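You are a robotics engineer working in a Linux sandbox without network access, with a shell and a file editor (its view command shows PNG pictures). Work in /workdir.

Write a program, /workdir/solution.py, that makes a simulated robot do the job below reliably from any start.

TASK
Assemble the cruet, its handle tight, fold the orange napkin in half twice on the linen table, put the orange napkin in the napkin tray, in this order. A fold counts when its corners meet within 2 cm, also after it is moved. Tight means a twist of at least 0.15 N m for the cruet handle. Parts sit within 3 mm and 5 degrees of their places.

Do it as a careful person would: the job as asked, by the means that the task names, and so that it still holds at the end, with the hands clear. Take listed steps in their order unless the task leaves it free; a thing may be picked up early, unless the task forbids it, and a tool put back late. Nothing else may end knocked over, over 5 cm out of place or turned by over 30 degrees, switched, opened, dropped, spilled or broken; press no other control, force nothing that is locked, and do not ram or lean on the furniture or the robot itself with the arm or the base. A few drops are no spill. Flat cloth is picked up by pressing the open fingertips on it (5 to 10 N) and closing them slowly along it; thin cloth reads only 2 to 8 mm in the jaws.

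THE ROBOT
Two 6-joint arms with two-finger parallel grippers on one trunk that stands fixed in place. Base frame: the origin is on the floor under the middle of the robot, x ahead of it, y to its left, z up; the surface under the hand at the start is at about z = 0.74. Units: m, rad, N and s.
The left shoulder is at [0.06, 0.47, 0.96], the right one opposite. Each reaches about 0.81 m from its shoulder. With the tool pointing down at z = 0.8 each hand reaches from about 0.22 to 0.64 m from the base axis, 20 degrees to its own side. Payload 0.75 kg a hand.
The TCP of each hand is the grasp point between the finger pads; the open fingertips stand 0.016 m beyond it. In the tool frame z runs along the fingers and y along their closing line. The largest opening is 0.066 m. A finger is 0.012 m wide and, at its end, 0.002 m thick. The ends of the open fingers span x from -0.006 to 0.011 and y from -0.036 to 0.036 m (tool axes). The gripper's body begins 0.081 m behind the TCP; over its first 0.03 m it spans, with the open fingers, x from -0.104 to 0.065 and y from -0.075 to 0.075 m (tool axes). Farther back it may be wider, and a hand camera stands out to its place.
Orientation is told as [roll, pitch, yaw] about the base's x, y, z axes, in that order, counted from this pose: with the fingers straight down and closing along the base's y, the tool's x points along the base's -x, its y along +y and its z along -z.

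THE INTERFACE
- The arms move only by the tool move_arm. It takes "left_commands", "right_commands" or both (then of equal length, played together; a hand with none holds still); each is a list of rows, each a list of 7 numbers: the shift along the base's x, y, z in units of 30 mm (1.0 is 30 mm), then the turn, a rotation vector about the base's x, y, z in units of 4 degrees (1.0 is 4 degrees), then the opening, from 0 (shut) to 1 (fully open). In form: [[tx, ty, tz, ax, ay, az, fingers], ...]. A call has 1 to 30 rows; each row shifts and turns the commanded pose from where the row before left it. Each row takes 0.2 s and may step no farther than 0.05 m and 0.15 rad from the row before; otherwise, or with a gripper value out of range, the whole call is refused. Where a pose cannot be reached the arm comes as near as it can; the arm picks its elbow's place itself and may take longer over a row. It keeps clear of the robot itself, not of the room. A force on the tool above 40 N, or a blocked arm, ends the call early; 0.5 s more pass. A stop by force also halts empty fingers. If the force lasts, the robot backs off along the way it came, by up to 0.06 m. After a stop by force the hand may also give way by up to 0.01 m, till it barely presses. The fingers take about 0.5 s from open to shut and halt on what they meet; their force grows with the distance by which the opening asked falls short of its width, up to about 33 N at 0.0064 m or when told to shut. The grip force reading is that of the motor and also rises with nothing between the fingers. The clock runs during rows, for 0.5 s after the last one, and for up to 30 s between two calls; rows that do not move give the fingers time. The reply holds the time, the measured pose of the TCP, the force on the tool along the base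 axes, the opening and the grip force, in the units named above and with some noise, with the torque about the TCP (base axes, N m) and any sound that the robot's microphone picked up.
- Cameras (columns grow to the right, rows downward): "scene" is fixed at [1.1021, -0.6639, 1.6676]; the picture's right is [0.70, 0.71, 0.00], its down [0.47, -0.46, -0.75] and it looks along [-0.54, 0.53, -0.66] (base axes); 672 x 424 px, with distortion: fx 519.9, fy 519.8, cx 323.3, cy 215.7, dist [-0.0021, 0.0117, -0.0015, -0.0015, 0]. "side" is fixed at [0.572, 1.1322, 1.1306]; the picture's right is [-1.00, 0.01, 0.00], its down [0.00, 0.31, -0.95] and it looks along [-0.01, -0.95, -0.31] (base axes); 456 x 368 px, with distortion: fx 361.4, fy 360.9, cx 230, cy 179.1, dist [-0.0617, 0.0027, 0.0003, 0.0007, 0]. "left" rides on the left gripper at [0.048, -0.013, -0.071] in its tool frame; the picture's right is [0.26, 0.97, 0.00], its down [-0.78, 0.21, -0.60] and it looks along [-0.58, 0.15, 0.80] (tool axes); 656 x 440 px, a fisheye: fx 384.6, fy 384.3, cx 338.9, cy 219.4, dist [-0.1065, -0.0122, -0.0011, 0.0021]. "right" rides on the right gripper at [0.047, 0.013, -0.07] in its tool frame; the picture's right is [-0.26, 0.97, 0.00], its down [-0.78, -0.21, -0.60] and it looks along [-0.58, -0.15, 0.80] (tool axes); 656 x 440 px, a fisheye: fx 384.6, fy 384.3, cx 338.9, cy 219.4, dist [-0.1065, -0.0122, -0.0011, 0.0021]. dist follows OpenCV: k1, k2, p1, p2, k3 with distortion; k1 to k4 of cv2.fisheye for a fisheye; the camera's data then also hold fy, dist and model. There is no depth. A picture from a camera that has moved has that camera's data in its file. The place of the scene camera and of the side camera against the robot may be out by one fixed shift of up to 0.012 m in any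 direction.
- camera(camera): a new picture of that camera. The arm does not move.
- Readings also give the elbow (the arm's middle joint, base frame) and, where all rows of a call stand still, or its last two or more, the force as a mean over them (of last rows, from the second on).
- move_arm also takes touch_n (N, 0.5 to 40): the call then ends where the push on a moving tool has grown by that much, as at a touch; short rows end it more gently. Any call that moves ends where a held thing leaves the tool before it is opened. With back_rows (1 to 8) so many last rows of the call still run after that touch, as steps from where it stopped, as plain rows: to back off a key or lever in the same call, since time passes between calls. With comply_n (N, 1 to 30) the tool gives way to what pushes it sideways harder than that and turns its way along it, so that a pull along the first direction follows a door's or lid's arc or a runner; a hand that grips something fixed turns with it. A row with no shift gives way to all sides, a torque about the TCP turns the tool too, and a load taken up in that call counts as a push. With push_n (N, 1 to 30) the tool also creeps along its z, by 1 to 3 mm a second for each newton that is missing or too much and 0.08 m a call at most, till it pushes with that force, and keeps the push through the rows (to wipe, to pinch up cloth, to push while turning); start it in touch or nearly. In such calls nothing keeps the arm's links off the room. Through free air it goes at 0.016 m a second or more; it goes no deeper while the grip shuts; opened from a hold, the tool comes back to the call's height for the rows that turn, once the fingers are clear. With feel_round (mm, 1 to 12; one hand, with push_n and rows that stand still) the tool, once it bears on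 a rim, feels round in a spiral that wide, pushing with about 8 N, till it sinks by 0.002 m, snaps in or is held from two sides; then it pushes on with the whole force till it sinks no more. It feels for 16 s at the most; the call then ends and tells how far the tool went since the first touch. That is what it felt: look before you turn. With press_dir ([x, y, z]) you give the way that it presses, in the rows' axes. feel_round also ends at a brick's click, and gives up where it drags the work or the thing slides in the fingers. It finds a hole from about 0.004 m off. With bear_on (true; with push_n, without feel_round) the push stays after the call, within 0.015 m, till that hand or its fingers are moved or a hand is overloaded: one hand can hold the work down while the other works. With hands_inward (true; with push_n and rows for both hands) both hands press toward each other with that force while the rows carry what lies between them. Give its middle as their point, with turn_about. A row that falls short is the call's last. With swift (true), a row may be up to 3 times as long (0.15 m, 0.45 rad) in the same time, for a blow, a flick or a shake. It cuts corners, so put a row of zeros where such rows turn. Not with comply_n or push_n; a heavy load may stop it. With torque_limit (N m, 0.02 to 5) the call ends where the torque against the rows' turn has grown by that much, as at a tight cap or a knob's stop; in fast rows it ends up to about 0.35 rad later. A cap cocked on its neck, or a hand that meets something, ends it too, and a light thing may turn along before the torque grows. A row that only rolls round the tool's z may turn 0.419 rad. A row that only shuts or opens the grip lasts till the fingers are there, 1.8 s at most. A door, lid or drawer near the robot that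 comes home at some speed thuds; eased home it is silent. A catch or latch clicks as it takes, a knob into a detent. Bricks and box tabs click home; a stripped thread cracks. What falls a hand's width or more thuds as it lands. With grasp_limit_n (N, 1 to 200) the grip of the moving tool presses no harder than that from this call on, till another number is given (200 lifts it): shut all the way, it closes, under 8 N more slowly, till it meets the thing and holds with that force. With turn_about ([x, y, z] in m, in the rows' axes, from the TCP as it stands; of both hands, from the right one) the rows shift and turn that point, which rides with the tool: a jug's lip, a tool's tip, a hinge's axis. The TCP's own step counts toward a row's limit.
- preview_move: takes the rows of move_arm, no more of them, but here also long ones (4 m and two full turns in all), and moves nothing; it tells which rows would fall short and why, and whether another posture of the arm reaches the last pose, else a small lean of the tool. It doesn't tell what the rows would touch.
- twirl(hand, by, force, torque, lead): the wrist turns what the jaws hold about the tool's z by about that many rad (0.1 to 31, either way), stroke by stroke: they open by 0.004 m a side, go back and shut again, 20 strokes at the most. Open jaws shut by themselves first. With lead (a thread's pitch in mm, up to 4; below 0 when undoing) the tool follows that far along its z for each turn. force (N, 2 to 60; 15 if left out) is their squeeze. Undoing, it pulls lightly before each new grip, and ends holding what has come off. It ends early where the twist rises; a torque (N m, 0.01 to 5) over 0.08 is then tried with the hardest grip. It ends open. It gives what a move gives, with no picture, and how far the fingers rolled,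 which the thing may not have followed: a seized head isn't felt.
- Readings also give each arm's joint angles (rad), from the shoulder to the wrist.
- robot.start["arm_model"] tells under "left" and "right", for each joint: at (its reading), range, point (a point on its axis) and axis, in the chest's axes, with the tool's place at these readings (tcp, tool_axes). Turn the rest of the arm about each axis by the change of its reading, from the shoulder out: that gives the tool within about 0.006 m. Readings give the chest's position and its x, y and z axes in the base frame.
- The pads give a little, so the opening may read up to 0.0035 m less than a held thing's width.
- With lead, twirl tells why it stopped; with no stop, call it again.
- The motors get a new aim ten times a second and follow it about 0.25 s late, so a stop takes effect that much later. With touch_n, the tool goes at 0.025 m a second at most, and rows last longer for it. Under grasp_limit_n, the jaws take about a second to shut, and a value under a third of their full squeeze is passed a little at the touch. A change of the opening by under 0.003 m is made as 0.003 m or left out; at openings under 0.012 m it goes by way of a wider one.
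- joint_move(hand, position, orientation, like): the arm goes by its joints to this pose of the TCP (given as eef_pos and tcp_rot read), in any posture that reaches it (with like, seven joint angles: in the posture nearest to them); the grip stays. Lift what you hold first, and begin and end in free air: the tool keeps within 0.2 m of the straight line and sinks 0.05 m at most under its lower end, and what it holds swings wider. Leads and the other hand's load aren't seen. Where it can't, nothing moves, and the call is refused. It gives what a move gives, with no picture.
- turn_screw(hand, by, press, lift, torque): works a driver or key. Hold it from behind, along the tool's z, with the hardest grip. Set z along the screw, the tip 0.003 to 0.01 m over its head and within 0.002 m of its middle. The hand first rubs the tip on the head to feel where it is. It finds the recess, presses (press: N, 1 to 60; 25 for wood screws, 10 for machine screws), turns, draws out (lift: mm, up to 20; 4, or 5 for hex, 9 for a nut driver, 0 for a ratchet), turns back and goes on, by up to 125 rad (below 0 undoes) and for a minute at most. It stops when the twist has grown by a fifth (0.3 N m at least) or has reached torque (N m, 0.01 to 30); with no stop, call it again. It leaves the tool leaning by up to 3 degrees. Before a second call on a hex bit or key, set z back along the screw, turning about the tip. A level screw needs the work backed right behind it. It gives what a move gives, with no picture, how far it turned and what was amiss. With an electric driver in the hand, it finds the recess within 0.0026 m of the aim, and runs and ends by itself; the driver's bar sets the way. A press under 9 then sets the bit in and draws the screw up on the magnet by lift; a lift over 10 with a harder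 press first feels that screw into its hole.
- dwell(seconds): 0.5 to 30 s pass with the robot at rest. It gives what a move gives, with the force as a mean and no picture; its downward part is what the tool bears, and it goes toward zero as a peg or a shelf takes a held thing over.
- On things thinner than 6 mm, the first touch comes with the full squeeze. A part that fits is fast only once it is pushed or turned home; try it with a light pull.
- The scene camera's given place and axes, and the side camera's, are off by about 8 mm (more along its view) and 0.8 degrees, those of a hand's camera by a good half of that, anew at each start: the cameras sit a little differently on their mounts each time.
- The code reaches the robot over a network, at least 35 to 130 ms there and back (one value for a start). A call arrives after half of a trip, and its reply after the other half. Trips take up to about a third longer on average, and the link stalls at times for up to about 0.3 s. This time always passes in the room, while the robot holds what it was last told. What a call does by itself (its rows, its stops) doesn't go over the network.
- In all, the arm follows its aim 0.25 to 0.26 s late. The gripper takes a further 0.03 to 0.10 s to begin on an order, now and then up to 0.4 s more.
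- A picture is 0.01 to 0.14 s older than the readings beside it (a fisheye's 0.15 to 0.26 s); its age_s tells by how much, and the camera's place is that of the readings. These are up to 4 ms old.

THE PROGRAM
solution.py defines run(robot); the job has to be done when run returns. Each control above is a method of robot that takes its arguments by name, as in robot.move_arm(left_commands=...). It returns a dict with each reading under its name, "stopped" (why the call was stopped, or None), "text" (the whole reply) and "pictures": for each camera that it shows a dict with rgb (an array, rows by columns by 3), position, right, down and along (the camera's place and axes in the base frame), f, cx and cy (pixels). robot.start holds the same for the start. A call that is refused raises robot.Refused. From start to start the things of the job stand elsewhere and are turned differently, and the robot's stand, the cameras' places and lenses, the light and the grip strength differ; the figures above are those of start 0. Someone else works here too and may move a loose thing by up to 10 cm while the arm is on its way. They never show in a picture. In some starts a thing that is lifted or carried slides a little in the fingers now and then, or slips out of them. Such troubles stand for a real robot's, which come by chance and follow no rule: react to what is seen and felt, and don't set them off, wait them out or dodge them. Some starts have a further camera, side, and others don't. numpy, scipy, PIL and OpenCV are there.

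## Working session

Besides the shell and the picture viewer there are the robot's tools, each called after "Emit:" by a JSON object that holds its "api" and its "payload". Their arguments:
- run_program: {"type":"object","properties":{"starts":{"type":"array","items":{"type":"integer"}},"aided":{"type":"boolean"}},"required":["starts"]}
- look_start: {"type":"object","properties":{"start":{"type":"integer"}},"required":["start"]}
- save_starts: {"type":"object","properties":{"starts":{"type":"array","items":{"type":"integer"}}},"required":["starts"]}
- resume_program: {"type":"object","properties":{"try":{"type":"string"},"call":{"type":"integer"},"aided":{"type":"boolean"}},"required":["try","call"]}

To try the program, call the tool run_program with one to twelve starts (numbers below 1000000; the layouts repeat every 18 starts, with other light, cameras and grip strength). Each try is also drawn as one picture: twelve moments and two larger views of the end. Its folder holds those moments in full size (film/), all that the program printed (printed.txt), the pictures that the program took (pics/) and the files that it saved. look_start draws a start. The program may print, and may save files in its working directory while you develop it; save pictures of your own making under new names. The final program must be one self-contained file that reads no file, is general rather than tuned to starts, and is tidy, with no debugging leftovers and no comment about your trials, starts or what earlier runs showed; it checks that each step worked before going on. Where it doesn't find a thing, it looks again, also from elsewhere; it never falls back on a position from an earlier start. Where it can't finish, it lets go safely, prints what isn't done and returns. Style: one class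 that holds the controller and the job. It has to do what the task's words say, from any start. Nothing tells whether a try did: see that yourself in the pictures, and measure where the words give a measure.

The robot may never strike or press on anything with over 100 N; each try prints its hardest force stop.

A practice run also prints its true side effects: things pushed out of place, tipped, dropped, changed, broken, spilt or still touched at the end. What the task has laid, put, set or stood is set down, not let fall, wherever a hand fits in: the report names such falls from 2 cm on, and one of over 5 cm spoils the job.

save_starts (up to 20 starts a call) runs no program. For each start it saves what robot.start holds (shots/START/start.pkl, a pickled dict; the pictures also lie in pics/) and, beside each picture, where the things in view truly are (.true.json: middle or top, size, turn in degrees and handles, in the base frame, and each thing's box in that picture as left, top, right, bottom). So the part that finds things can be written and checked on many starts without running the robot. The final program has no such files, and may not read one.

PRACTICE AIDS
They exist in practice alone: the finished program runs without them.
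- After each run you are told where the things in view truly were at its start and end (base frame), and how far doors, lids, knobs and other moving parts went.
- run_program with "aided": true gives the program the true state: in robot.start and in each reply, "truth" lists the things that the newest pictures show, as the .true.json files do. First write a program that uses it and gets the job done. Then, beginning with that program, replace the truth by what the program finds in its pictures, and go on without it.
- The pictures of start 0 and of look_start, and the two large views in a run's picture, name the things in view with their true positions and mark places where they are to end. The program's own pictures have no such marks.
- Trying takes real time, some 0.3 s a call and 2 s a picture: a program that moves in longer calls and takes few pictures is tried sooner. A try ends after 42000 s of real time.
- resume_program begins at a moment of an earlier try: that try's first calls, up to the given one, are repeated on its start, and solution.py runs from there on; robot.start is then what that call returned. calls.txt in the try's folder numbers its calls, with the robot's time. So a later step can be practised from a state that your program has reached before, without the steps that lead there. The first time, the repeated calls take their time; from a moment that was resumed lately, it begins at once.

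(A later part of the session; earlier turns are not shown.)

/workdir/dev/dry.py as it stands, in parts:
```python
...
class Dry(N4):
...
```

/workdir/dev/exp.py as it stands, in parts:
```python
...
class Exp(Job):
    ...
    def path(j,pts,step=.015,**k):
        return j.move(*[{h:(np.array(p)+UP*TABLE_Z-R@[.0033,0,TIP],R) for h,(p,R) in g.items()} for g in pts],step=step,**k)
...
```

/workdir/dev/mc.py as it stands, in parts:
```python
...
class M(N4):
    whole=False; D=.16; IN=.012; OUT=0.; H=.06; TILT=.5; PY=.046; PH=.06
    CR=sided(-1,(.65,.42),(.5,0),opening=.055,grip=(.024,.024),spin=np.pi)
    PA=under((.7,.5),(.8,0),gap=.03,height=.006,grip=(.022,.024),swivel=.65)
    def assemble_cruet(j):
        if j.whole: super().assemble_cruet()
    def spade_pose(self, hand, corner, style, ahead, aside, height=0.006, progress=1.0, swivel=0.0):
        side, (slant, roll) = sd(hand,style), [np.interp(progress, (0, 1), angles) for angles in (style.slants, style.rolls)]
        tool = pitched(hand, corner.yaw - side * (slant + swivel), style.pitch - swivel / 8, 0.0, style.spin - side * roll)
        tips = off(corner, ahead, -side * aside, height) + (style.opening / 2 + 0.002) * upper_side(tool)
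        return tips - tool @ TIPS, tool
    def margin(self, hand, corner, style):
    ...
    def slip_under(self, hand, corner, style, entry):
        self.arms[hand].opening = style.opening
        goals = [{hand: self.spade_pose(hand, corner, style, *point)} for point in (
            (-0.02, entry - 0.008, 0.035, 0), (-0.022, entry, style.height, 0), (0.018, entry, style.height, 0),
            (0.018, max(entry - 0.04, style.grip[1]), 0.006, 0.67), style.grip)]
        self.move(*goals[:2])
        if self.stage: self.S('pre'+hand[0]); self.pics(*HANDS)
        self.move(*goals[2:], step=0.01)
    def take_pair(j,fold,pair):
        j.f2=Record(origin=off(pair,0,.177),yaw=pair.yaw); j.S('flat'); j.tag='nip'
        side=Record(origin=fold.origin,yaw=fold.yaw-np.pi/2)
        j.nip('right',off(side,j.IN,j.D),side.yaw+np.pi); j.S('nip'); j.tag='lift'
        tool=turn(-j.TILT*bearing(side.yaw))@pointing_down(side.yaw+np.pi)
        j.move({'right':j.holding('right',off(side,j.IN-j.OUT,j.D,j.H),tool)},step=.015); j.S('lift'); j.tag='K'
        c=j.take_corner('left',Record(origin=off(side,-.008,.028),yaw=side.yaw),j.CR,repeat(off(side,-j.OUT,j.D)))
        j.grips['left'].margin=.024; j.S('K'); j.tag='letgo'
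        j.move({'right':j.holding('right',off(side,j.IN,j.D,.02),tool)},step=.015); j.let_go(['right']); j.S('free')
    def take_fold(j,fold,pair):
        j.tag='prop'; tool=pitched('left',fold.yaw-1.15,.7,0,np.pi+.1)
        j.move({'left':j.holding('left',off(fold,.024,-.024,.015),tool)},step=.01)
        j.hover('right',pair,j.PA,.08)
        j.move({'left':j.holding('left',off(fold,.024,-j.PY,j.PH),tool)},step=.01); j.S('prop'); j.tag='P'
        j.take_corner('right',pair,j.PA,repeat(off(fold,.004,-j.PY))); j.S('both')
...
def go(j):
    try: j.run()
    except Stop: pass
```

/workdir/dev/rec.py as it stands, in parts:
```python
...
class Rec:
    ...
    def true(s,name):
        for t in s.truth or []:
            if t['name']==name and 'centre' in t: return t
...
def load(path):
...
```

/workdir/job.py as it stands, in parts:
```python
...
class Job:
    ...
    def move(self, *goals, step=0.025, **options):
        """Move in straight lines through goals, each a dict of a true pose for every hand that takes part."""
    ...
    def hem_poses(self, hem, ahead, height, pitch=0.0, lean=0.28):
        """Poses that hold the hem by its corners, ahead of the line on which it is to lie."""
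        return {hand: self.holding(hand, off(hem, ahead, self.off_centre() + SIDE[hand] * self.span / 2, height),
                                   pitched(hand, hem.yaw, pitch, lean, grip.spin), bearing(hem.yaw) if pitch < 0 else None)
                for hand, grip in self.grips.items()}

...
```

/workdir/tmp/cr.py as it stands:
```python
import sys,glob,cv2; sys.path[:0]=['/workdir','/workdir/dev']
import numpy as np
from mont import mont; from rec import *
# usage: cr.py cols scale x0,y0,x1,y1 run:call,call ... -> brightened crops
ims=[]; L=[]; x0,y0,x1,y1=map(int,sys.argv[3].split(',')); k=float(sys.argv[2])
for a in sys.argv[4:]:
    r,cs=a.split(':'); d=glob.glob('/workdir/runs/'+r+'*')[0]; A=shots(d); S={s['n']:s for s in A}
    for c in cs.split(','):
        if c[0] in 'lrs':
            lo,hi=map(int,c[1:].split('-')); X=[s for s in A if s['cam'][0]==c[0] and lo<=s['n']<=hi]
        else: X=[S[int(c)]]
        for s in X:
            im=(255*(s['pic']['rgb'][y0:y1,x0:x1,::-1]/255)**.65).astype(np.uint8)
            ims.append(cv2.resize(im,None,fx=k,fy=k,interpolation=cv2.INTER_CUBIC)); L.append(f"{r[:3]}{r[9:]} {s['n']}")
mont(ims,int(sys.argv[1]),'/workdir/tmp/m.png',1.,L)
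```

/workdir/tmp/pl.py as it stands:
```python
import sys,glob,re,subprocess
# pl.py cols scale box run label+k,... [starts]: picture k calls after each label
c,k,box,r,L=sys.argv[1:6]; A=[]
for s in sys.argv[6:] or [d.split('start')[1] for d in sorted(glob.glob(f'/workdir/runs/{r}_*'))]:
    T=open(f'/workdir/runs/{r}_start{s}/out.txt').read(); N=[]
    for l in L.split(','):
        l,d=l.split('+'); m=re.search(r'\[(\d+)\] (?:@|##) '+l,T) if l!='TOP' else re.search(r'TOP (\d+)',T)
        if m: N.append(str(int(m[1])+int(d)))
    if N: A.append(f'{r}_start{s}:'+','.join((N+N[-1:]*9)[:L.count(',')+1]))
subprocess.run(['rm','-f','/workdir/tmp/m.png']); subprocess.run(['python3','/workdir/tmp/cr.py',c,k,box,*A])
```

```bash
cd /workdir; sed -i 's/CR=sided(-1,(.65,.42),(.5,0),opening=.055,/CR=sided(-1,(.65,.5),(.5,0),opening=.055,pitch=.7,/; s/fold.yaw-1.15,.7,0,np.pi+.1/fold.yaw-j.PS,.7,0,np.pi+.1/; s/PY=.046;/PY=.046; PS=1.15;/' dev/mc.py; python3 tmp/d7.py "pass" | grep '^K\|^prop'; for e in "j.PA.slants=(.79,.5);j.PA.rolls=(.55,0)" "j.PA.slants=(.79,.5);j.PA.rolls=(.55,0);j.PS=1.3" "j.PA.slants=(.79,.5);j.PA.rolls=(.8,0);j.PS=1.3"; do echo $e; python3 tmp/d7.py "$e" | grep '^P\|^prop *l'; done
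```

```text
K       l q5  1.12 lim  0.49(j1) over   0 x 242 z 145 tray  80 cruet 314 gap  47 [ 0.2  1.1 -0. ] 
K       l q5  0.91 lim  0.20(j1) over   0 x 398 z  44 tray  26 cruet 304 gap  24 [ 0.8  0.9 -0.5] 
K       l q5  0.85 lim  0.20(j1) over   0 x 400 z  44 tray  24 cruet 271 gap  24 [ 0.9  0.9 -0.2] 
K       l q5  0.85 lim  0.36(j1) over   0 x 400 z  33 tray   3 cruet 315 gap  68 [ 0.9  0.8 -0.3] 
prop    l q5  0.82 lim  0.39(j1) over   0 x 379 z  35 tray   5 cruet 338 gap  68 [ 1.   0.8 -0.5] 
prop    r q5  0.73 lim  0.29(j1) over   0 x 210 z 120 tray 190 cruet 144 gap  72 [-0.2  1.2  0.2] 
prop    l q5  0.83 lim  0.46(j1) over   0 x 366 z  47 tray  17 cruet 333 gap  47 [ 0.9  0.8 -0.4] 
j.PA.slants=(.79,.5);j.PA.rolls=(.55,0)
prop    l q5  0.82 lim  0.39(j1) over   0 x 379 z  35 tray   5 cruet 338 gap  68 [ 1.   0.8 -0.5] 
prop    l q5  0.83 lim  0.46(j1) over   0 x 366 z  47 tray  17 cruet 333 gap  47 [ 0.9  0.8 -0.4] 
P       r q5  1.19 lim  0.45(j1) over   0 x 222 z 145 tray 165 cruet 221 gap  27 [-0.2  1.2  0.2] 
P       r q5  0.91 lim  0.19(j1) over   0 x 221 z  38 tray  94 cruet 229 gap   4 [-0.9  0.9  0.6] 
P       r q5  0.84 lim  0.20(j1) over   0 x 231 z  38 tray  93 cruet 239 gap   2 [-0.9  1.   0.4] 
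P       r q5  0.44 lim  0.35(j1) over   0 x 231 z  46 tray 112 cruet 207 gap  59 [-1.1  0.4  0.1] 
P       r q5  0.43 lim  0.48(j1) over   0 x 215 z  33 tray 154 cruet 207 gap  78 [-1.3  0.4  0.3] 
j.PA.slants=(.79,.5);j.PA.rolls=(.55,0);j.PS=1.3
prop    l q5  0.88 lim  0.37(j1) over   0 x 389 z  35 tray   5 cruet 337 gap  58 [ 0.9  1.  -0.5] 
prop    l q5  0.96 lim  0.41(j1) over   0 x 376 z  47 tray  17 cruet 333 gap  52 [ 0.9  1.  -0.4] 
P       r q5  1.19 lim  0.45(j1) over   0 x 222 z 145 tray 165 cruet 221 gap  32 [-0.2  1.2  0.2] 
P       r q5  0.91 lim  0.19(j1) over   0 x 221 z  38 tray  94 cruet 229 gap  12 [-0.9  0.9  0.6] 
P       r q5  0.84 lim  0.20(j1) over   0 x 231 z  38 tray  93 cruet 239 gap  11 [-0.9  1.   0.4] 
P       r q5  0.44 lim  0.35(j1) over   0 x 231 z  46 tray 112 cruet 207 gap  63 [-1.1  0.4  0.1] 
P       r q5  0.43 lim  0.48(j1) over   0 x 215 z  33 tray 154 cruet 207 gap  82 [-1.3  0.4  0.3] 
j.PA.slants=(.79,.5);j.PA.rolls=(.8,0);j.PS=1.3
prop    l q5  0.88 lim  0.37(j1) over   0 x 389 z  35 tray   5 cruet 337 gap  58 [ 0.9  1.  -0.5] 
prop    l q5  0.96 lim  0.41(j1) over   0 x 376 z  47 tray  17 cruet 333 gap  52 [ 0.9  1.  -0.4] 
P       r q5  1.19 lim  0.45(j1) over   0 x 222 z 145 tray 165 cruet 221 gap  32 [-0.2  1.2  0.2] 
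P       r q5  0.89 lim  0.21(j1) over   0 x 221 z  38 tray  91 cruet 227 gap  12 [-0.9  0.9  0.9] 
P       r q5  0.82 lim  0.22(j1) over   0 x 231 z  38 tray  93 cruet 225 gap   9 [-0.9  1.   0.4] 
P       r q5  0.44 lim  0.35(j1) over   0 x 231 z  46 tray 112 cruet 207 gap  63 [-1.1  0.4  0.1] 
P       r q5  0.43 lim  0.48(j1) over   0 x 215 z  33 tray 154 cruet 207 gap  82 [-1.3  0.4  0.3] 
```

```bash
cd /workdir; sed -i 's/opening=.055,pitch=.7,/opening=.055,pitch=.66,/; s/PS=1.15/PS=1.3/; s/PA=under((.7,.5),(.8,0),gap=.03,/PA=under((.79,.5),(.6,0),gap=.032,/; /off(fold,.024,-.024,.015)/d' dev/mc.py; python3 tmp/d7.py "pass" | grep '^K\|^prop\|^P' | cut -c1-90
cat > solution.py <<'E'
import sys; sys.path[:0]=['/workdir/dev']
from mc import *
def run(robot): go(M(robot))
E
cat > tmp/m1.py <<'E'
import sys,re,glob
for d in sorted(glob.glob(f'/workdir/runs/{sys.argv[1]}*')):
    T=open(d+'/out.txt').read(); print('\n==',d.split('start')[1],end=' ')
    if '## fold1' not in T: print('no fold1',re.findall('FAIL.*',T))
    else: print(*re.findall('FAIL.*',T[:T.rindex('## fold1')]),end=' '); T=T[T.rindex('## fold1')-7:]
    for l in T.split('\n'):
        o=''
        if m:=re.search(r'fold1 0-3(\S+) 1-2(\S+).*top (\d+)',l): o=f'f1 {m[1]}/{m[2]} h{m[3]}'
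        elif m:=re.search(r'(\d+)\] @ (\w+) w(\S+) \[(\S+)\] (\d+)',l): o=f'{m[2]} {m[4]}'.replace('],[','/') if not m[2].startswith('pre') else ''
        elif m:=re.search(r'\] shut w(\S+) (.*)',l): o=f'w{m[1]} '+re.sub(r'(\d)\[(-?\d+),-?\d+',r'\1:\2',m[2])
        elif m:=re.search(r'margin (\d+) moved (\S+)',l): o=f'm{m[1]},{m[2]}'
        elif m:=re.search(r'## (fold2 span \S+|tray).* 3-2(\S+) 0-2(\S+) 1-2(\S+).*gap (\d+) top (\d+)',l): o=f'{m[1]} {m[2]}/{m[3]}/{m[4]} G{m[5]} h{m[6]}'
        elif m:=re.search(r'FAIL.*|%%.*|\*\*.*|!!.*|NO FIT',l): o=m[0][:70]
        if o: print(re.sub(r'[][]','',o),end=' |')
E
```

```text
K       l q5  1.12 lim  0.49(j1) over   0 x 242 z 145 tray  80 cruet 314 gap  47 [ 0.2  1.
K       l q5  0.92 lim  0.19(j1) over   0 x 401 z  48 tray  30 cruet 303 gap  23 [ 0.7  0.
K       l q5  0.85 lim  0.20(j1) over   0 x 399 z  48 tray  28 cruet 270 gap  21 [ 0.9  0.
K       l q5  0.84 lim  0.36(j1) over   0 x 399 z  38 tray   8 cruet 311 gap  63 [ 0.9  0.
prop    r q5  0.73 lim  0.29(j1) over   0 x 210 z 120 tray 190 cruet 144 gap  51 [-0.2  1.
prop    l q5  0.86 lim  0.38(j1) over   0 x 376 z  44 tray  14 cruet 330 gap  52 [ 0.9  1.
P       r q5  1.19 lim  0.45(j1) over   0 x 222 z 145 tray 165 cruet 221 gap  32 [-0.2  1.
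P       r q5  0.91 lim  0.20(j1) over   0 x 221 z  37 tray  95 cruet 228 gap  14 [-0.9  0.
P       r q5  0.83 lim  0.21(j1) over   0 x 231 z  37 tray  95 cruet 235 gap  12 [-0.9  1.
P       r q5  0.44 lim  0.35(j1) over   0 x 231 z  46 tray 112 cruet 207 gap  63 [-1.1  0.
P       r q5  0.43 lim  0.48(j1) over   0 x 215 z  33 tray 154 cruet 207 gap  82 [-1.3  0.
```

Emit:
{"api": "run_program", "payload": {"starts": [67,75,80,81], "aided": true}}

```text
start 67: the program ran to its end; ended at 249 s after 203 calls; force stops 0; side effects: none; picture: runs/234_start67/film.png
truly, at the start (base frame, m): salt pot middle [0.355, -0.272, 0.775], turned -90.0 degrees; pepper pot middle [0.355, -0.342, 0.775], turned -90.0 degrees; oregano pot middle [0.433, -0.45, 0.775], turned -90.0 degrees; mustard pot middle [0.352, -0.418, 0.775], turned -90.0 degrees; cruet column middle [0.5, -0.45, 0.771], turned -90.0 degrees; cruet handle middle [0.55, -0.42, 0.764], turned -90.0 degrees; orange napkin middle [0.399, -0.019, 0.741], its own corners [[0.197, 0.131, 0.741], [0.252, -0.22, 0.741], [0.599, -0.165, 0.741], [0.546, 0.177, 0.741]], 98% lying open; linen table top [0.545, -0.02, 0.74], turned -90.0 degrees; napkin tray top [0.445, 0.32, 0.745], turned -90.0 degrees; cruet tray middle [0.445, -0.36, 0.746], turned -90.0 degrees; cruet stand middle [0.489, -0.324, 0.783], turned -90.0 degrees
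truly, at the end (base frame, m): salt pot middle [0.355, -0.272, 0.775], turned -90.0 degrees; pepper pot middle [0.355, -0.342, 0.775], turned -90.0 degrees; oregano pot middle [0.433, -0.45, 0.775], turned -90.0 degrees; mustard pot middle [0.352, -0.418, 0.775], turned -90.0 degrees; cruet column middle [0.5, -0.45, 0.771], turned -90.0 degrees; cruet handle middle [0.55, -0.42, 0.764], turned -90.0 degrees; orange napkin middle [0.456, 0.03, 0.746], its own corners [[0.501, -0.063, 0.745], [0.524, -0.075, 0.741], [0.529, -0.074, 0.741], [0.391, -0.004, 0.756]], 24% lying open; linen table top [0.545, -0.02, 0.74], turned -90.0 degrees; napkin tray top [0.445, 0.32, 0.745], turned -90.0 degrees; napkin tray middle [0.445, 0.32, 0.755], turned -90.0 degrees; cruet tray middle [0.445, -0.36, 0.746], turned -90.0 degrees; cruet stand middle [0.489, -0.324, 0.783], turned -90.0 degrees

start 75: the program ran to its end; ended at 233 s after 188 calls; force stops 0; side effects: none; picture: runs/234_start75/film.png
truly, at the start (base frame, m): salt pot middle [0.355, -0.272, 0.775], turned -90.0 degrees; pepper pot middle [0.355, -0.342, 0.775], turned -90.0 degrees; oregano pot middle [0.433, -0.45, 0.775], turned -90.0 degrees; mustard pot middle [0.352, -0.418, 0.775], turned -90.0 degrees; cruet column middle [0.5, -0.45, 0.771], turned -90.0 degrees; cruet handle middle [0.55, -0.42, 0.764], turned -90.0 degrees; orange napkin middle [0.42, -0.032, 0.741], its own corners [[0.253, 0.156, 0.741], [0.235, -0.199, 0.741], [0.586, -0.215, 0.741], [0.603, 0.131, 0.741]], 98% lying open; linen table top [0.545, -0.02, 0.74], turned -90.0 degrees; napkin tray top [0.445, 0.32, 0.745], turned -90.0 degrees; cruet tray middle [0.445, -0.36, 0.746], turned -90.0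 degrees; cruet stand middle [0.489, -0.324, 0.783], turned -90.0 degrees; napkin tray middle [0.445, 0.32, 0.755], turned -90.0 degrees
truly, at the end (base frame, m): salt pot middle [0.355, -0.272, 0.775], turned -90.0 degrees; pepper pot middle [0.355, -0.342, 0.775], turned -90.0 degrees; oregano pot middle [0.433, -0.45, 0.775], turned -90.0 degrees; mustard pot middle [0.352, -0.418, 0.775], turned -90.0 degrees; cruet column middle [0.5, -0.45, 0.771], turned -90.0 degrees; cruet handle middle [0.55, -0.42, 0.764], turned -90.0 degrees; orange napkin middle [0.453, 0.014, 0.745], its own corners [[0.479, -0.085, 0.757], [0.512, -0.095, 0.741], [0.518, -0.092, 0.741], [0.384, -0.016, 0.76]], 24% lying open; linen table top [0.545, -0.02, 0.74], turned -90.0 degrees; napkin tray top [0.445, 0.32, 0.745], turned -90.0 degrees; napkin tray middle [0.445, 0.32, 0.755], turned -90.0 degrees; cruet tray middle [0.445, -0.36, 0.746], turned -90.0 degrees; cruet stand middle [0.489, -0.324, 0.783], turned -90.0 degrees

start 80: the program ran to its end; ended at 245 s after 181 calls; force stops 0; side effects: dinner napkin is still touched; picture: runs/234_start80/film.png
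truly, at the start (base frame, m): salt pot middle [0.355, -0.272, 0.775], turned -90.0 degrees; pepper pot middle [0.355, -0.342, 0.775], turned -90.0 degrees; oregano pot middle [0.433, -0.45, 0.775], turned -90.0 degrees; mustard pot middle [0.352, -0.418, 0.775], turned -90.0 degrees; cruet column middle [0.5, -0.45, 0.771], turned -90.0 degrees; cruet handle middle [0.55, -0.42, 0.764], turned -90.0 degrees; orange napkin middle [0.472, -0.046, 0.741], its own corners [[0.296, 0.134, 0.741], [0.296, -0.222, 0.741], [0.647, -0.221, 0.741], [0.647, 0.125, 0.741]], 97% lying open; linen table top [0.545, -0.02, 0.74], turned -90.0 degrees; napkin tray top [0.445, 0.32, 0.745], turned -90.0 degrees; cruet tray middle [0.445, -0.36, 0.746], turned -90.0 degrees; cruet stand middle [0.489, -0.324, 0.783], turned -90.0 degrees; napkin tray middle [0.445, 0.32, 0.755], turned -90.0 degrees
truly, at the end (base frame, m): salt pot middle [0.355, -0.272, 0.775], turned -90.0 degrees; pepper pot middle [0.355, -0.342, 0.775], turned -90.0 degrees; oregano pot middle [0.433, -0.45, 0.775], turned -90.0 degrees; mustard pot middle [0.352, -0.418, 0.775], turned -90.0 degrees; cruet column middle [0.5, -0.45, 0.771], turned -90.0 degrees; cruet handle middle [0.55, -0.42, 0.764], turned -90.0 degrees; orange napkin middle [0.503, -0.029, 0.75], its own corners [[0.321, -0.011, 0.741], [0.61, -0.185, 0.742], [0.61, -0.185, 0.741], [0.322, -0.002, 0.741]], 44% lying open; linen table top [0.545, -0.02, 0.74], turned -90.0 degrees; napkin tray top [0.445, 0.32, 0.745], turned -90.0 degrees; napkin tray middle [0.445, 0.32, 0.755], turned -90.0 degrees; cruet stand middle [0.489, -0.324, 0.783], turned -90.0 degrees; cruet tray middle [0.445, -0.36, 0.746], turned -90.0 degrees

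start 81: the program ran to its end; ended at 229 s after 184 calls; force stops 0; side effects: dinner napkin is still touched; picture: runs/234_start81/film.png
truly, at the start (base frame, m): salt pot middle [0.355, -0.272, 0.775], turned -90.0 degrees; pepper pot middle [0.355, -0.342, 0.775], turned -90.0 degrees; oregano pot middle [0.433, -0.45, 0.775], turned -90.0 degrees; mustard pot middle [0.352, -0.418, 0.775], turned -90.0 degrees; cruet column middle [0.5, -0.45, 0.771], turned -90.0 degrees; cruet handle middle [0.55, -0.42, 0.764], turned -90.0 degrees; orange napkin middle [0.502, -0.036, 0.741], its own corners [[0.314, 0.132, 0.741], [0.338, -0.223, 0.741], [0.688, -0.2, 0.741], [0.666, 0.146, 0.741]], 97% lying open; linen table top [0.545, -0.02, 0.74], turned -90.0 degrees; napkin tray top [0.445, 0.32, 0.745], turned -90.0 degrees; cruet stand middle [0.489, -0.324, 0.783], turned -90.0 degrees; cruet tray middle [0.445, -0.36, 0.746], turned -90.0 degrees; napkin tray middle [0.445, 0.32, 0.755], turned -90.0 degrees
truly, at the end (base frame, m): salt pot middle [0.355, -0.272, 0.775], turned -90.0 degrees; pepper pot middle [0.355, -0.342, 0.775], turned -90.0 degrees; oregano pot middle [0.433, -0.45, 0.775], turned -90.0 degrees; mustard pot middle [0.352, -0.418, 0.775], turned -90.0 degrees; cruet column middle [0.5, -0.45, 0.771], turned -90.0 degrees; cruet handle middle [0.55, -0.42, 0.764], turned -90.0 degrees; orange napkin middle [0.501, -0.021, 0.752], its own corners [[0.32, 0.019, 0.742], [0.6, -0.179, 0.742], [0.609, -0.186, 0.741], [0.319, 0.017, 0.741]], 44% lying open; linen table top [0.545, -0.02, 0.74], turned -90.0 degrees; napkin tray top [0.445, 0.32, 0.745], turned -90.0 degrees; napkin tray middle [0.445, 0.32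, 0.755], turned -90.0 degrees; cruet stand middle [0.489, -0.324, 0.783], turned -90.0 degrees; cruet tray middle [0.445, -0.36, 0.746], turned -90.0 degrees
```

```bash
cd /workdir; python3 tmp/m1.py 234
```

```text
== 67  f1 3,6/-4,6 h8 |flat -9,-2,1/-3,-5,1 |w405,22 r  |nip -7,17,1/-2,13,1 |lift 2,27,1/7,23,1 |m29,0 |w20,20 l  |K 5,26,1/10,24,1 |free 2,27,1/8,23,1 |prop -20,14,1/-15,10,1 |m24,0 |w20,0 r  |m24,0 |w20,22 r 0:23,-27 |both 12,2,25/-16,8,1 |fold2 span 0.112 -151,35/-30,4/-5,-2 G155 h34 |
== 75  f1 -4,2/-5,6 h14 |flat -7,4,1/-4,8,1 |w400,22 r  |nip -8,23,1/-5,24,1 |lift 1,39,1/4,40,1 |m25,0 |w18,22 l  |K 1,43,1/4,44,1 |free -1,44,1/2,45,1 |prop -15,18,1/-11,19,1 |m29,10 |w18,18 r 0:8,-29 |both 11,8,30/-12,8,1 |fold2 span 0.119 -147,45/-40,-2/-5,-4 G155 h29 |
== 80  f1 -2,-1/-2,1 h7 |flat -2,-2,1/-4,0,1 |w404,55 r  |nip -2,12,1/-3,14,1 |lift 9,28,1/8,30,1 |m21,6 |w21,26 l  |K 12,28,1/11,29,1 |free 11,27,1/9,29,1 |prop -2,11,1/-4,13,1 |m27,0 |w21,0 r  |m28,0 |w21,0 r  |FAIL a corner of the napkin could not be gripped |
== 81  f1 2,1/-2,6 h9 |flat -3,-2,1/-2,-4,1 |w396,17 r  |nip -5,14,2/-6,7,1 |lift 3,32,2/2,25,1 |m25,0 |w19,17 l  |K 3,34,2/2,31,1 |free 1,34,2/0,32,1 |prop -12,21,2/-13,19,1 |m22,0 |w19,0 r  |m23,0 |w19,0 r  |FAIL a corner of the napkin could not be gripped |
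```

```bash
cd /workdir; python3 tmp/pl.py 4 0.6 0,0,656,440 234 prel+1,prel+2,prer+1,prer+2; for s in 67 75 80 81; do echo == $s; sed -n '/@ flat/,$p' runs/234_start$s/out.txt | grep "fit\|margin" | cut -c1-200 | head -5; done
```

```text
== 67
[139] fit 1.01 moved [-22,10] -175 true
[145] margin 29 moved 0 tip [26,24,7]
[157] fit 1.06 moved [-19,12] -25 true 0[-2,1] 3[4,-2]
[163] margin 24 moved 0 tip [22,23,5] 0[-2,1,1] 3[4,-2,1]
[169] fit 1.07 moved [0,-2] 150 true 0[-2,3] 3[3,-1]
== 75
[132] fit 1.11 moved [-30,14] -225 true
[138] margin 25 moved 0 tip [24,25,9]
[150] fit 1.06 moved [-13,15] -25 true 0[-3,2] 3[1,4]
[158] margin 29 moved 10 tip [23,25,9] 0[11,-6,14] 3[1,6,1]
[170] fit 0.98 moved [27,44] 56 true 1[-9,4] 2[-2,8]
== 80
[139] fit 1.10 moved [-22,12] -150 true
[147] margin 21 moved 6 tip [25,25,8]
[159] fit 1.08 moved [-7,12] 25 true 0[5,-1] 3[3,2]
[165] margin 27 moved 0 tip [21,24,8] 0[5,-3,1] 3[3,2,1]
[171] fit 1.11 moved [1,-3] 100 true 0[5,0] 3[3,5]
== 81
[144] fit 1.09 moved [-28,7] -200 true
[150] margin 25 moved 0 tip [24,24,8]
[162] fit 1.05 moved [-13,19] 0 true 0[0,2] 3[0,-1]
[168] margin 22 moved 0 tip [22,23,6] 0[0,2,2] 3[0,-1,1]
[174] fit 1.10 moved [0,0] 125 true 0[0,2] 3[0,-1]
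```

View /workdir/tmp/m.png

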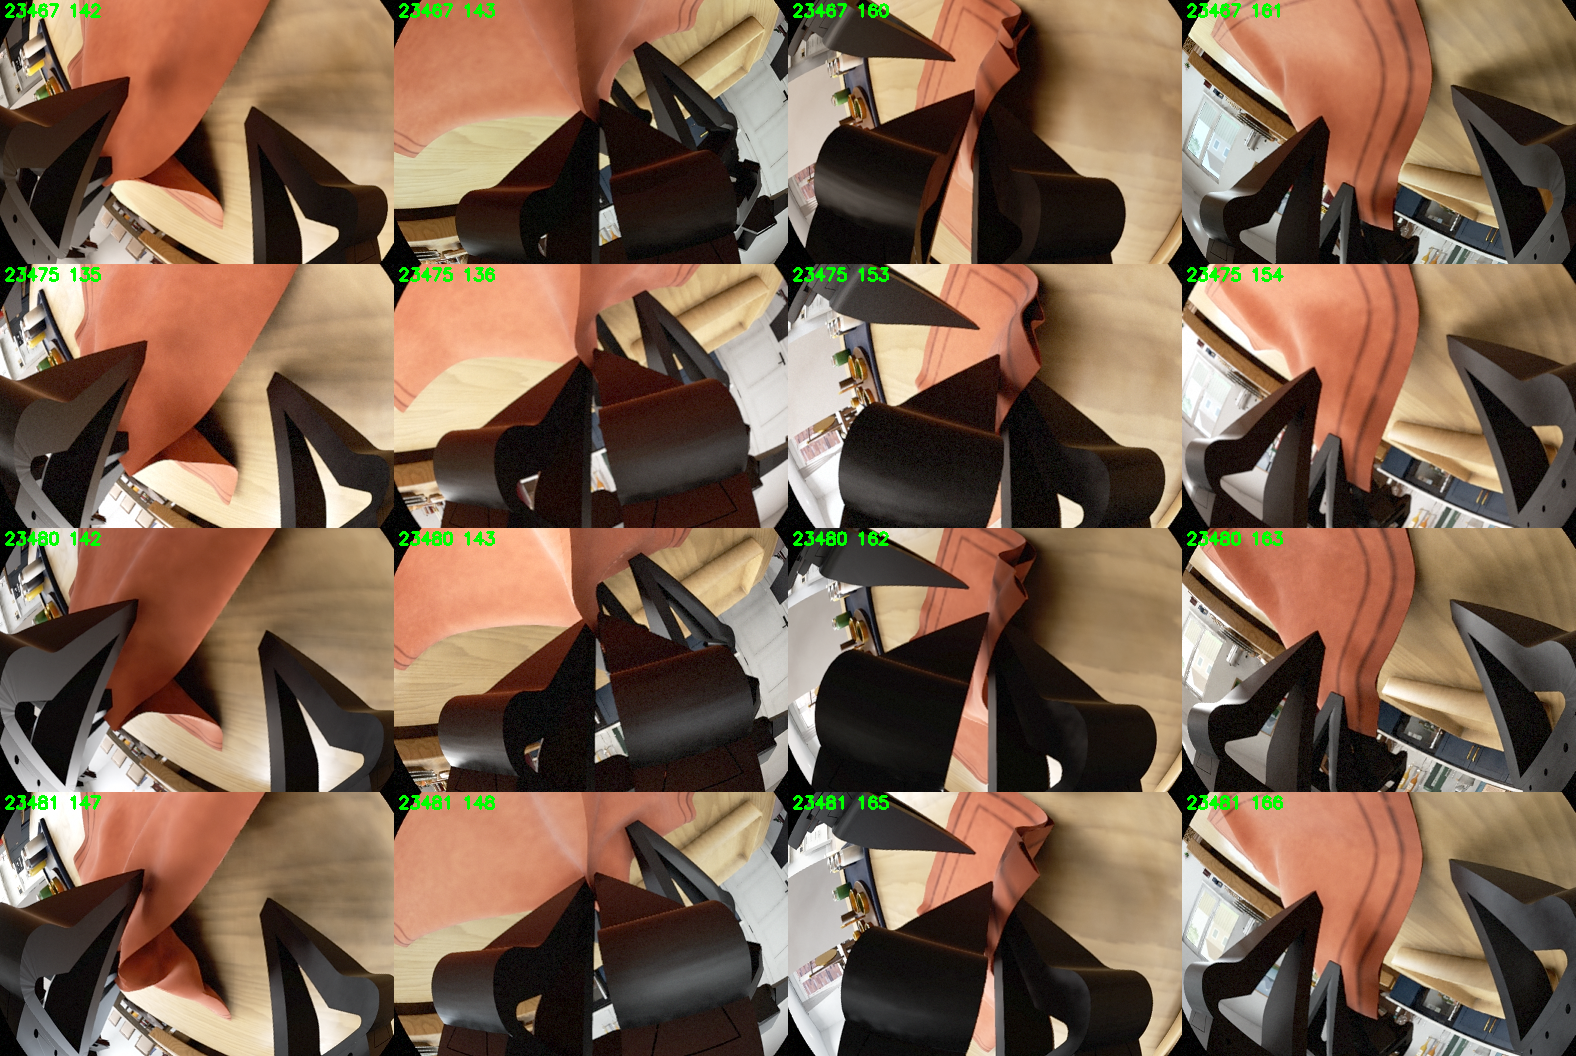

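```bash
cd /workdir; python3 - <<'E'
import json
for t in json.load(open('shots/0/pics/000_scene.true.json')) if __import__('os').path.exists('shots/0/pics/000_scene.true.json') else []:
    if 'tray' in t['name'] or 'table' in t['name']: print({k:t[k] for k in t if k in('name','centre','size','top')})
E
for e in "j.PY=.02" "j.PY=.02;j.PA.gap=.042;j.PH=.07" "j.PY=.02;j.PA.gap=.042;j.PH=.07;pair.origin=off(pair,0,-.012);fold.origin=off(fold,0,-.012)"; do echo $e; python3 tmp/d7.py "$e" | grep '^P\|^prop *l' | cut -c1-85 | sed -n '1p;3,4p'; done
cat > tmp/d8.py <<'E'
import sys; sys.path[:0]=['/workdir/dev']
from dry import *
for d in (0,-.015):
    j=Dry(); j.grips={h:Record(margin=.024,spin=0) for h in HANDS}; j.span=.31; hem=Record(origin=off(FOLDED_HEM,d),yaw=.94); j.quiet=True
    j.move(j.hem_poses(OPEN_HEM,.09,.35)); j.quiet=False; j.tag=str(d)
    j.move(*[j.hem_poses(hem,*p) for p in LAYING_OUT+LAYING_BACK+LAYING_DOWN+((.005,.012,.15),)])
E
python3 tmp/d8.py
```

```text
j.PY=.02
prop    l q5  0.87 lim  0.39(j1) over   0 x 391 z  45 tray  15 cruet 333 gap  77 [ 0.
P       r q5  0.96 lim  0.10(j1) over   0 x 223 z  37 tray  72 cruet 230 gap  15 [-0.
P       r q5  0.88 lim  0.11(j1) over   0 x 231 z  37 tray  74 cruet 238 gap  12 [-0.
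j.PY=.02;j.PA.gap=.042;j.PH=.07
prop    l q5  0.86 lim  0.39(j1) over   0 x 391 z  46 tray  16 cruet 333 gap  76 [ 0.
P       r q5  0.94 lim  0.14(j1) over   0 x 222 z  37 tray  81 cruet 229 gap  25 [-0.
P       r q5  0.86 lim  0.15(j1) over   0 x 231 z  37 tray  82 cruet 238 gap  14 [-0.
j.PY=.02;j.PA.gap=.042;j.PH=.07;pair.origin=off(pair,0,-.012);fold.origin=off(fold,0,-.012)
prop    l q5  0.85 lim  0.39(j1) over   0 x 384 z  46 tray  16 cruet 323 gap  76 [ 0.
P       r q5  0.91 lim  0.19(j1) over   0 x 215 z  37 tray  92 cruet 225 gap  25 [-0.
P       r q5  0.83 lim  0.20(j1) over   0 x 224 z  37 tray  93 cruet 234 gap  14 [-1.
0       l q5  0.81 lim  0.33(j1) over   0 x 217 z  84 tray 121 cruet 195 gap 116 [-0.4  0.9  0.7] 
0       r q5  0.64 lim  0.06(j1) over   0 x 373 z  77 tray 294 cruet   2 gap 116 [ 0.3  1.3 -2.2] 
-0.015  l q5  0.83 lim  0.30(j1) over   0 x 207 z  84 tray 129 cruet 188 gap 116 [-0.4  0.9  0.7] 
-0.015  r q5  0.72 lim  0.07(j1) over   0 x 373 z  81 tray 301 cruet   4 gap 116 [ 0.3  1.3 -2.2] Traceback (most recent call last):
  File "<stdin>", line 3, in <module>
TypeError: string indices must be integers, not 'str'
```

```bash
cd /workdir; sed -i "s/PY=.046;/PY=.022;/; s/PH=.06/PH=.065/; s/gap=.032/gap=.038/; s/j.let_go(\['right'\]); j.S('free')/j.let_go(['right']); j.S('free'); j.args=fold,pair; j.save('free')/; s/if self.stage: self.S('pre'+hand\[0\]); self.pics(\*HANDS)/if self.stage and hand=='right': self.S('pre'+hand[0]); self.pics(*HANDS)/; s/; j.S('nip')//; s/ j.S('lift');//; s/ j.S('K');//" dev/mc.py; python3 tmp/d7.py pass | tail -1
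```

```text
flip    r q5  0.38 lim  0.51(j1) over   0 x 189 z  40 tray 166 cruet 178 gap  47 [-0.2  0.4 -0.1] 
```

Emit:
{"api": "run_program", "payload": {"starts": [67,75,80,81,68,88], "aided": true}}

```text
start 67: the program ran to its end; ended at 223 s after 168 calls; force stops 0; side effects: dinner napkin is still touched; picture: runs/235_start67/film.png
truly, at the start (base frame, m): salt pot middle [0.355, -0.272, 0.775], turned -90.0 degrees; pepper pot middle [0.355, -0.342, 0.775], turned -90.0 degrees; oregano pot middle [0.433, -0.45, 0.775], turned -90.0 degrees; mustard pot middle [0.352, -0.418, 0.775], turned -90.0 degrees; cruet column middle [0.5, -0.45, 0.771], turned -90.0 degrees; cruet handle middle [0.55, -0.42, 0.764], turned -90.0 degrees; orange napkin middle [0.399, -0.019, 0.741], its own corners [[0.197, 0.131, 0.741], [0.252, -0.22, 0.741], [0.599, -0.165, 0.741], [0.546, 0.177, 0.741]], 98% lying open; linen table top [0.545, -0.02, 0.74], turned -90.0 degrees; napkin tray top [0.445, 0.32, 0.745], turned -90.0 degrees; cruet tray middle [0.445, -0.36, 0.746], turned -90.0 degrees; cruet stand middle [0.489, -0.324, 0.783], turned -90.0 degrees
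truly, at the end (base frame, m): salt pot middle [0.355, -0.272, 0.775], turned -90.0 degrees; pepper pot middle [0.355, -0.342, 0.775], turned -90.0 degrees; oregano pot middle [0.433, -0.45, 0.775], turned -90.0 degrees; mustard pot middle [0.352, -0.418, 0.775], turned -90.0 degrees; cruet column middle [0.5, -0.45, 0.771], turned -90.0 degrees; cruet handle middle [0.55, -0.42, 0.764], turned -90.0 degrees; orange napkin middle [0.511, -0.011, 0.753], its own corners [[0.332, 0.046, 0.741], [0.597, -0.177, 0.741], [0.605, -0.182, 0.741], [0.329, 0.039, 0.741]], 45% lying open; linen table top [0.545, -0.02, 0.74], turned -90.0 degrees; napkin tray top [0.445, 0.32, 0.745], turned -90.0 degrees; napkin tray middle [0.445, 0.32, 0.755], turned -90.0 degrees; cruet stand middle [0.489, -0.324, 0.783], turned -90.0 degrees; cruet tray middle [0.445, -0.36, 0.746], turned -90.0 degrees

start 75: the program ran to its end; ended at 235 s after 180 calls; force stops 0; side effects: none; picture: runs/235_start75/film.png
truly, at the start (base frame, m): salt pot middle [0.355, -0.272, 0.775], turned -90.0 degrees; pepper pot middle [0.355, -0.342, 0.775], turned -90.0 degrees; oregano pot middle [0.433, -0.45, 0.775], turned -90.0 degrees; mustard pot middle [0.352, -0.418, 0.775], turned -90.0 degrees; cruet column middle [0.5, -0.45, 0.771], turned -90.0 degrees; cruet handle middle [0.55, -0.42, 0.764], turned -90.0 degrees; orange napkin middle [0.42, -0.032, 0.741], its own corners [[0.253, 0.156, 0.741], [0.235, -0.199, 0.741], [0.586, -0.215, 0.741], [0.603, 0.131, 0.741]], 98% lying open; linen table top [0.545, -0.02, 0.74], turned -90.0 degrees; napkin tray top [0.445, 0.32, 0.745], turned -90.0 degrees; cruet tray middle [0.445, -0.36, 0.746], turned -90.0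 degrees; cruet stand middle [0.489, -0.324, 0.783], turned -90.0 degrees; napkin tray middle [0.445, 0.32, 0.755], turned -90.0 degrees
truly, at the end (base frame, m): salt pot middle [0.355, -0.272, 0.775], turned -90.0 degrees; pepper pot middle [0.355, -0.342, 0.775], turned -90.0 degrees; oregano pot middle [0.433, -0.45, 0.775], turned -90.0 degrees; mustard pot middle [0.352, -0.418, 0.775], turned -90.0 degrees; cruet column middle [0.5, -0.45, 0.771], turned -90.0 degrees; cruet handle middle [0.55, -0.42, 0.764], turned -90.0 degrees; orange napkin middle [0.449, -0.027, 0.744], its own corners [[0.533, -0.121, 0.741], [0.507, -0.119, 0.742], [0.509, -0.119, 0.741], [0.535, -0.106, 0.741]], 26% lying open; linen table top [0.545, -0.02, 0.74], turned -90.0 degrees; napkin tray top [0.445, 0.32, 0.745], turned -90.0 degrees; cruet tray middle [0.445, -0.36, 0.746], turned -90.0 degrees; cruet stand middle [0.489, -0.324, 0.783], turned -90.0 degrees; napkin tray middle [0.445, 0.32, 0.755], turned -90.0 degrees

start 80: the program ran to its end; ended at 183 s after 134 calls; force stops 0; side effects: dinner napkin is still touched; picture: runs/235_start80/film.png
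truly, at the start (base frame, m): salt pot middle [0.355, -0.272, 0.775], turned -90.0 degrees; pepper pot middle [0.355, -0.342, 0.775], turned -90.0 degrees; oregano pot middle [0.433, -0.45, 0.775], turned -90.0 degrees; mustard pot middle [0.352, -0.418, 0.775], turned -90.0 degrees; cruet column middle [0.5, -0.45, 0.771], turned -90.0 degrees; cruet handle middle [0.55, -0.42, 0.764], turned -90.0 degrees; orange napkin middle [0.472, -0.046, 0.741], its own corners [[0.296, 0.134, 0.741], [0.296, -0.222, 0.741], [0.647, -0.221, 0.741], [0.647, 0.125, 0.741]], 97% lying open; linen table top [0.545, -0.02, 0.74], turned -90.0 degrees; napkin tray top [0.445, 0.32, 0.745], turned -90.0 degrees; cruet tray middle [0.445, -0.36, 0.746], turned -90.0 degrees; cruet stand middle [0.489, -0.324, 0.783], turned -90.0 degrees; napkin tray middle [0.445, 0.32, 0.755], turned -90.0 degrees
truly, at the end (base frame, m): salt pot middle [0.355, -0.272, 0.775], turned -90.0 degrees; pepper pot middle [0.355, -0.342, 0.775], turned -90.0 degrees; oregano pot middle [0.433, -0.45, 0.775], turned -90.0 degrees; mustard pot middle [0.352, -0.418, 0.775], turned -90.0 degrees; cruet column middle [0.5, -0.45, 0.771], turned -90.0 degrees; cruet handle middle [0.55, -0.42, 0.764], turned -90.0 degrees; orange napkin middle [0.507, -0.046, 0.741], its own corners [[0.317, -0.005, 0.741], [0.592, -0.222, 0.741], [0.597, -0.222, 0.741], [0.317, -0.006, 0.741]], 51% lying open; linen table top [0.545, -0.02, 0.74], turned -90.0 degrees; napkin tray top [0.445, 0.32, 0.745], turned -90.0 degrees; napkin tray middle [0.445, 0.32, 0.755], turned -90.0 degrees; cruet stand middle [0.489, -0.324, 0.783], turned -90.0 degrees; cruet tray middle [0.445, -0.36, 0.746], turned -90.0 degrees

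start 81: the program ran to its end; ended at 224 s after 176 calls; force stops 0; side effects: dinner napkin is still touched; picture: runs/235_start81/film.png
truly, at the start (base frame, m): salt pot middle [0.355, -0.272, 0.775], turned -90.0 degrees; pepper pot middle [0.355, -0.342, 0.775], turned -90.0 degrees; oregano pot middle [0.433, -0.45, 0.775], turned -90.0 degrees; mustard pot middle [0.352, -0.418, 0.775], turned -90.0 degrees; cruet column middle [0.5, -0.45, 0.771], turned -90.0 degrees; cruet handle middle [0.55, -0.42, 0.764], turned -90.0 degrees; orange napkin middle [0.502, -0.036, 0.741], its own corners [[0.314, 0.132, 0.741], [0.338, -0.223, 0.741], [0.688, -0.2, 0.741], [0.666, 0.146, 0.741]], 97% lying open; linen table top [0.545, -0.02, 0.74], turned -90.0 degrees; napkin tray top [0.445, 0.32, 0.745], turned -90.0 degrees; cruet stand middle [0.489, -0.324, 0.783], turned -90.0 degrees; cruet tray middle [0.445, -0.36, 0.746], turned -90.0 degrees; napkin tray middle [0.445, 0.32, 0.755], turned -90.0 degrees
truly, at the end (base frame, m): salt pot middle [0.355, -0.272, 0.775], turned -90.0 degrees; pepper pot middle [0.355, -0.342, 0.775], turned -90.0 degrees; oregano pot middle [0.433, -0.45, 0.775], turned -90.0 degrees; mustard pot middle [0.352, -0.418, 0.775], turned -90.0 degrees; cruet column middle [0.5, -0.45, 0.771], turned -90.0 degrees; cruet handle middle [0.55, -0.42, 0.764], turned -90.0 degrees; orange napkin middle [0.505, -0.01, 0.755], its own corners [[0.333, 0.059, 0.742], [0.59, -0.174, 0.742], [0.599, -0.184, 0.741], [0.322, 0.039, 0.741]], 45% lying open; linen table top [0.545, -0.02, 0.74], turned -90.0 degrees; napkin tray top [0.445, 0.32, 0.745], turned -90.0 degrees; napkin tray middle [0.445,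 0.32, 0.755], turned -90.0 degrees; cruet stand middle [0.489, -0.324, 0.783], turned -90.0 degrees; cruet tray middle [0.445, -0.36, 0.746], turned -90.0 degrees

start 68: the program ran to its end; ended at 237 s after 175 calls; force stops 0; side effects: dinner napkin is still touched; picture: runs/235_start68/film.png
truly, at the start (base frame, m): salt pot middle [0.355, -0.272, 0.775], turned -90.0 degrees; pepper pot middle [0.355, -0.342, 0.775], turned -90.0 degrees; oregano pot middle [0.433, -0.45, 0.775], turned -90.0 degrees; mustard pot middle [0.352, -0.418, 0.775], turned -90.0 degrees; cruet column middle [0.5, -0.45, 0.771], turned -90.0 degrees; cruet handle middle [0.55, -0.42, 0.764], turned -90.0 degrees; orange napkin middle [0.408, -0.038, 0.741], its own corners [[0.241, 0.151, 0.741], [0.223, -0.205, 0.741], [0.574, -0.222, 0.741], [0.592, 0.124, 0.741]], 98% lying open; linen table top [0.545, -0.02, 0.74], turned -90.0 degrees; napkin tray top [0.445, 0.32, 0.745], turned -90.0 degrees; cruet tray middle [0.445, -0.36, 0.746], turned -90.0 degrees; cruet stand middle [0.489, -0.324, 0.783], turned -90.0 degrees; napkin tray middle [0.445, 0.32, 0.755], turned -90.0 degrees
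truly, at the end (base frame, m): salt pot middle [0.355, -0.272, 0.775], turned -90.0 degrees; pepper pot middle [0.355, -0.342, 0.775], turned -90.0 degrees; oregano pot middle [0.433, -0.45, 0.775], turned -90.0 degrees; mustard pot middle [0.352, -0.418, 0.775], turned -90.0 degrees; cruet column middle [0.5, -0.45, 0.771], turned -90.0 degrees; cruet handle middle [0.55, -0.42, 0.764], turned -90.0 degrees; orange napkin middle [0.51, -0.016, 0.752], its own corners [[0.333, 0.041, 0.742], [0.604, -0.183, 0.742], [0.605, -0.186, 0.741], [0.331, 0.04, 0.741]], 45% lying open; linen table top [0.545, -0.02, 0.74], turned -90.0 degrees; napkin tray top [0.445, 0.32, 0.745], turned -90.0 degrees; napkin tray middle [0.445, 0.32, 0.755], turned -90.0 degrees; cruet stand middle [0.489, -0.324, 0.783], turned -90.0 degrees; cruet tray middle [0.445, -0.36, 0.746], turned -90.0 degrees

start 88: the program ran to its end; ended at 240 s after 171 calls; force stops 0; side effects: dinner napkin is still touched; picture: runs/235_start88/film.png
truly, at the start (base frame, m): salt pot middle [0.355, -0.272, 0.775], turned -90.0 degrees; pepper pot middle [0.355, -0.342, 0.775], turned -90.0 degrees; oregano pot middle [0.433, -0.45, 0.775], turned -90.0 degrees; mustard pot middle [0.352, -0.418, 0.775], turned -90.0 degrees; cruet column middle [0.5, -0.45, 0.771], turned -90.0 degrees; cruet handle middle [0.55, -0.42, 0.764], turned -90.0 degrees; orange napkin middle [0.471, -0.002, 0.741], its own corners [[0.286, 0.169, 0.741], [0.304, -0.187, 0.741], [0.654, -0.168, 0.741], [0.638, 0.178, 0.741]], 97% lying open; linen table top [0.545, -0.02, 0.74], turned -90.0 degrees; napkin tray top [0.445, 0.32, 0.745], turned -90.0 degrees; cruet tray middle [0.445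, -0.36, 0.746], turned -90.0 degrees; cruet stand middle [0.489, -0.324, 0.783], turned -90.0 degrees
truly, at the end (base frame, m): salt pot middle [0.355, -0.272, 0.775], turned -90.0 degrees; pepper pot middle [0.355, -0.342, 0.775], turned -90.0 degrees; oregano pot middle [0.433, -0.45, 0.775], turned -90.0 degrees; mustard pot middle [0.352, -0.418, 0.775], turned -90.0 degrees; cruet column middle [0.5, -0.45, 0.771], turned -90.0 degrees; cruet handle middle [0.55, -0.42, 0.764], turned -90.0 degrees; orange napkin middle [0.511, -0.005, 0.753], its own corners [[0.332, 0.043, 0.742], [0.612, -0.164, 0.742], [0.614, -0.172, 0.741], [0.329, 0.04, 0.741]], 44% lying open; linen table top [0.545, -0.02, 0.74], turned -90.0 degrees; napkin tray top [0.445, 0.32, 0.745], turned -90.0 degrees; napkin tray middle [0.445, 0.32, 0.755], turned -90.0 degrees; cruet stand middle [0.489, -0.324, 0.783], turned -90.0 degrees; cruet tray middle [0.445, -0.36, 0.746], turned -90.0 degrees
```

```bash
cd /workdir; python3 tmp/m1.py 235;  python3 tmp/pl.py 6 0.4 0,0,656,440 235 prer+1,prer+2,TOP+0
```

```text
== 67  f1 1,3/-3,9 h6 |flat -8,-3,1/-5,-4,1 |w394,20 r  |m29,0 |w25,20 l  |free 5,29,1/6,23,1 |prop -32,41,1/-30,33,1 |m23,0 |w22,0 r  |m21,0 |w22,0 r  |FAIL a corner of the napkin could not be gripped |
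== 68  f1 -1,-2/0,1 h5 |flat -4,2,1/-6,3,1 |w396,66 r  |m26,0 |w21,24 l  |free 11,36,2/10,35,1 |prop -19,43,2/-21,42,1 |m22,0 |w21,0 r  |m22,0 |w21,0 r  |FAIL a corner of the napkin could not be gripped |
== 75  f1 -3,-2/0,2 h9 |flat -4,2,1/-6,5,1 |w396,47 r  |m29,0 |w22,47 l  |free 7,35,2/4,36,1 |prop -19,33,1/-21,34,1 |m19,11 |w22,22 r 0:-17,-27 3:-13,-28 |both -15,38,29/-12,36,29 |fold2 span 0.122 22,18/24,3/-2,0 G31 h28 |
== 80  f1 0,0/-3,4 h8 |flat -1,-3,2/-1,-3,1 |w396,0 r  |FAIL the napkin is not in the fingers |
== 81  f1 9,5/-1,8 h13 |flat -8,4,1/-3,-5,1 |w396,17 r  |m26,0 |w26,17 l  |free -3,46,1/3,25,1 |prop -31,50,1/-24,26,1 |m22,0 |w20,0 r  |m20,0 |w20,0 r  |FAIL a corner of the napkin could not be gripped |
== 88  f1 -3,0/-1,0 h4 |flat -9,2,2/-9,5,1 |w403,23 r  |m26,0 |w21,23 l  |free 8,32,1/6,33,1 |prop -18,37,1/-20,38,1 |m23,0 |w21,0 r  |m21,0 |w21,0 r  |FAIL a corner of the napkin could not be gripped |
```

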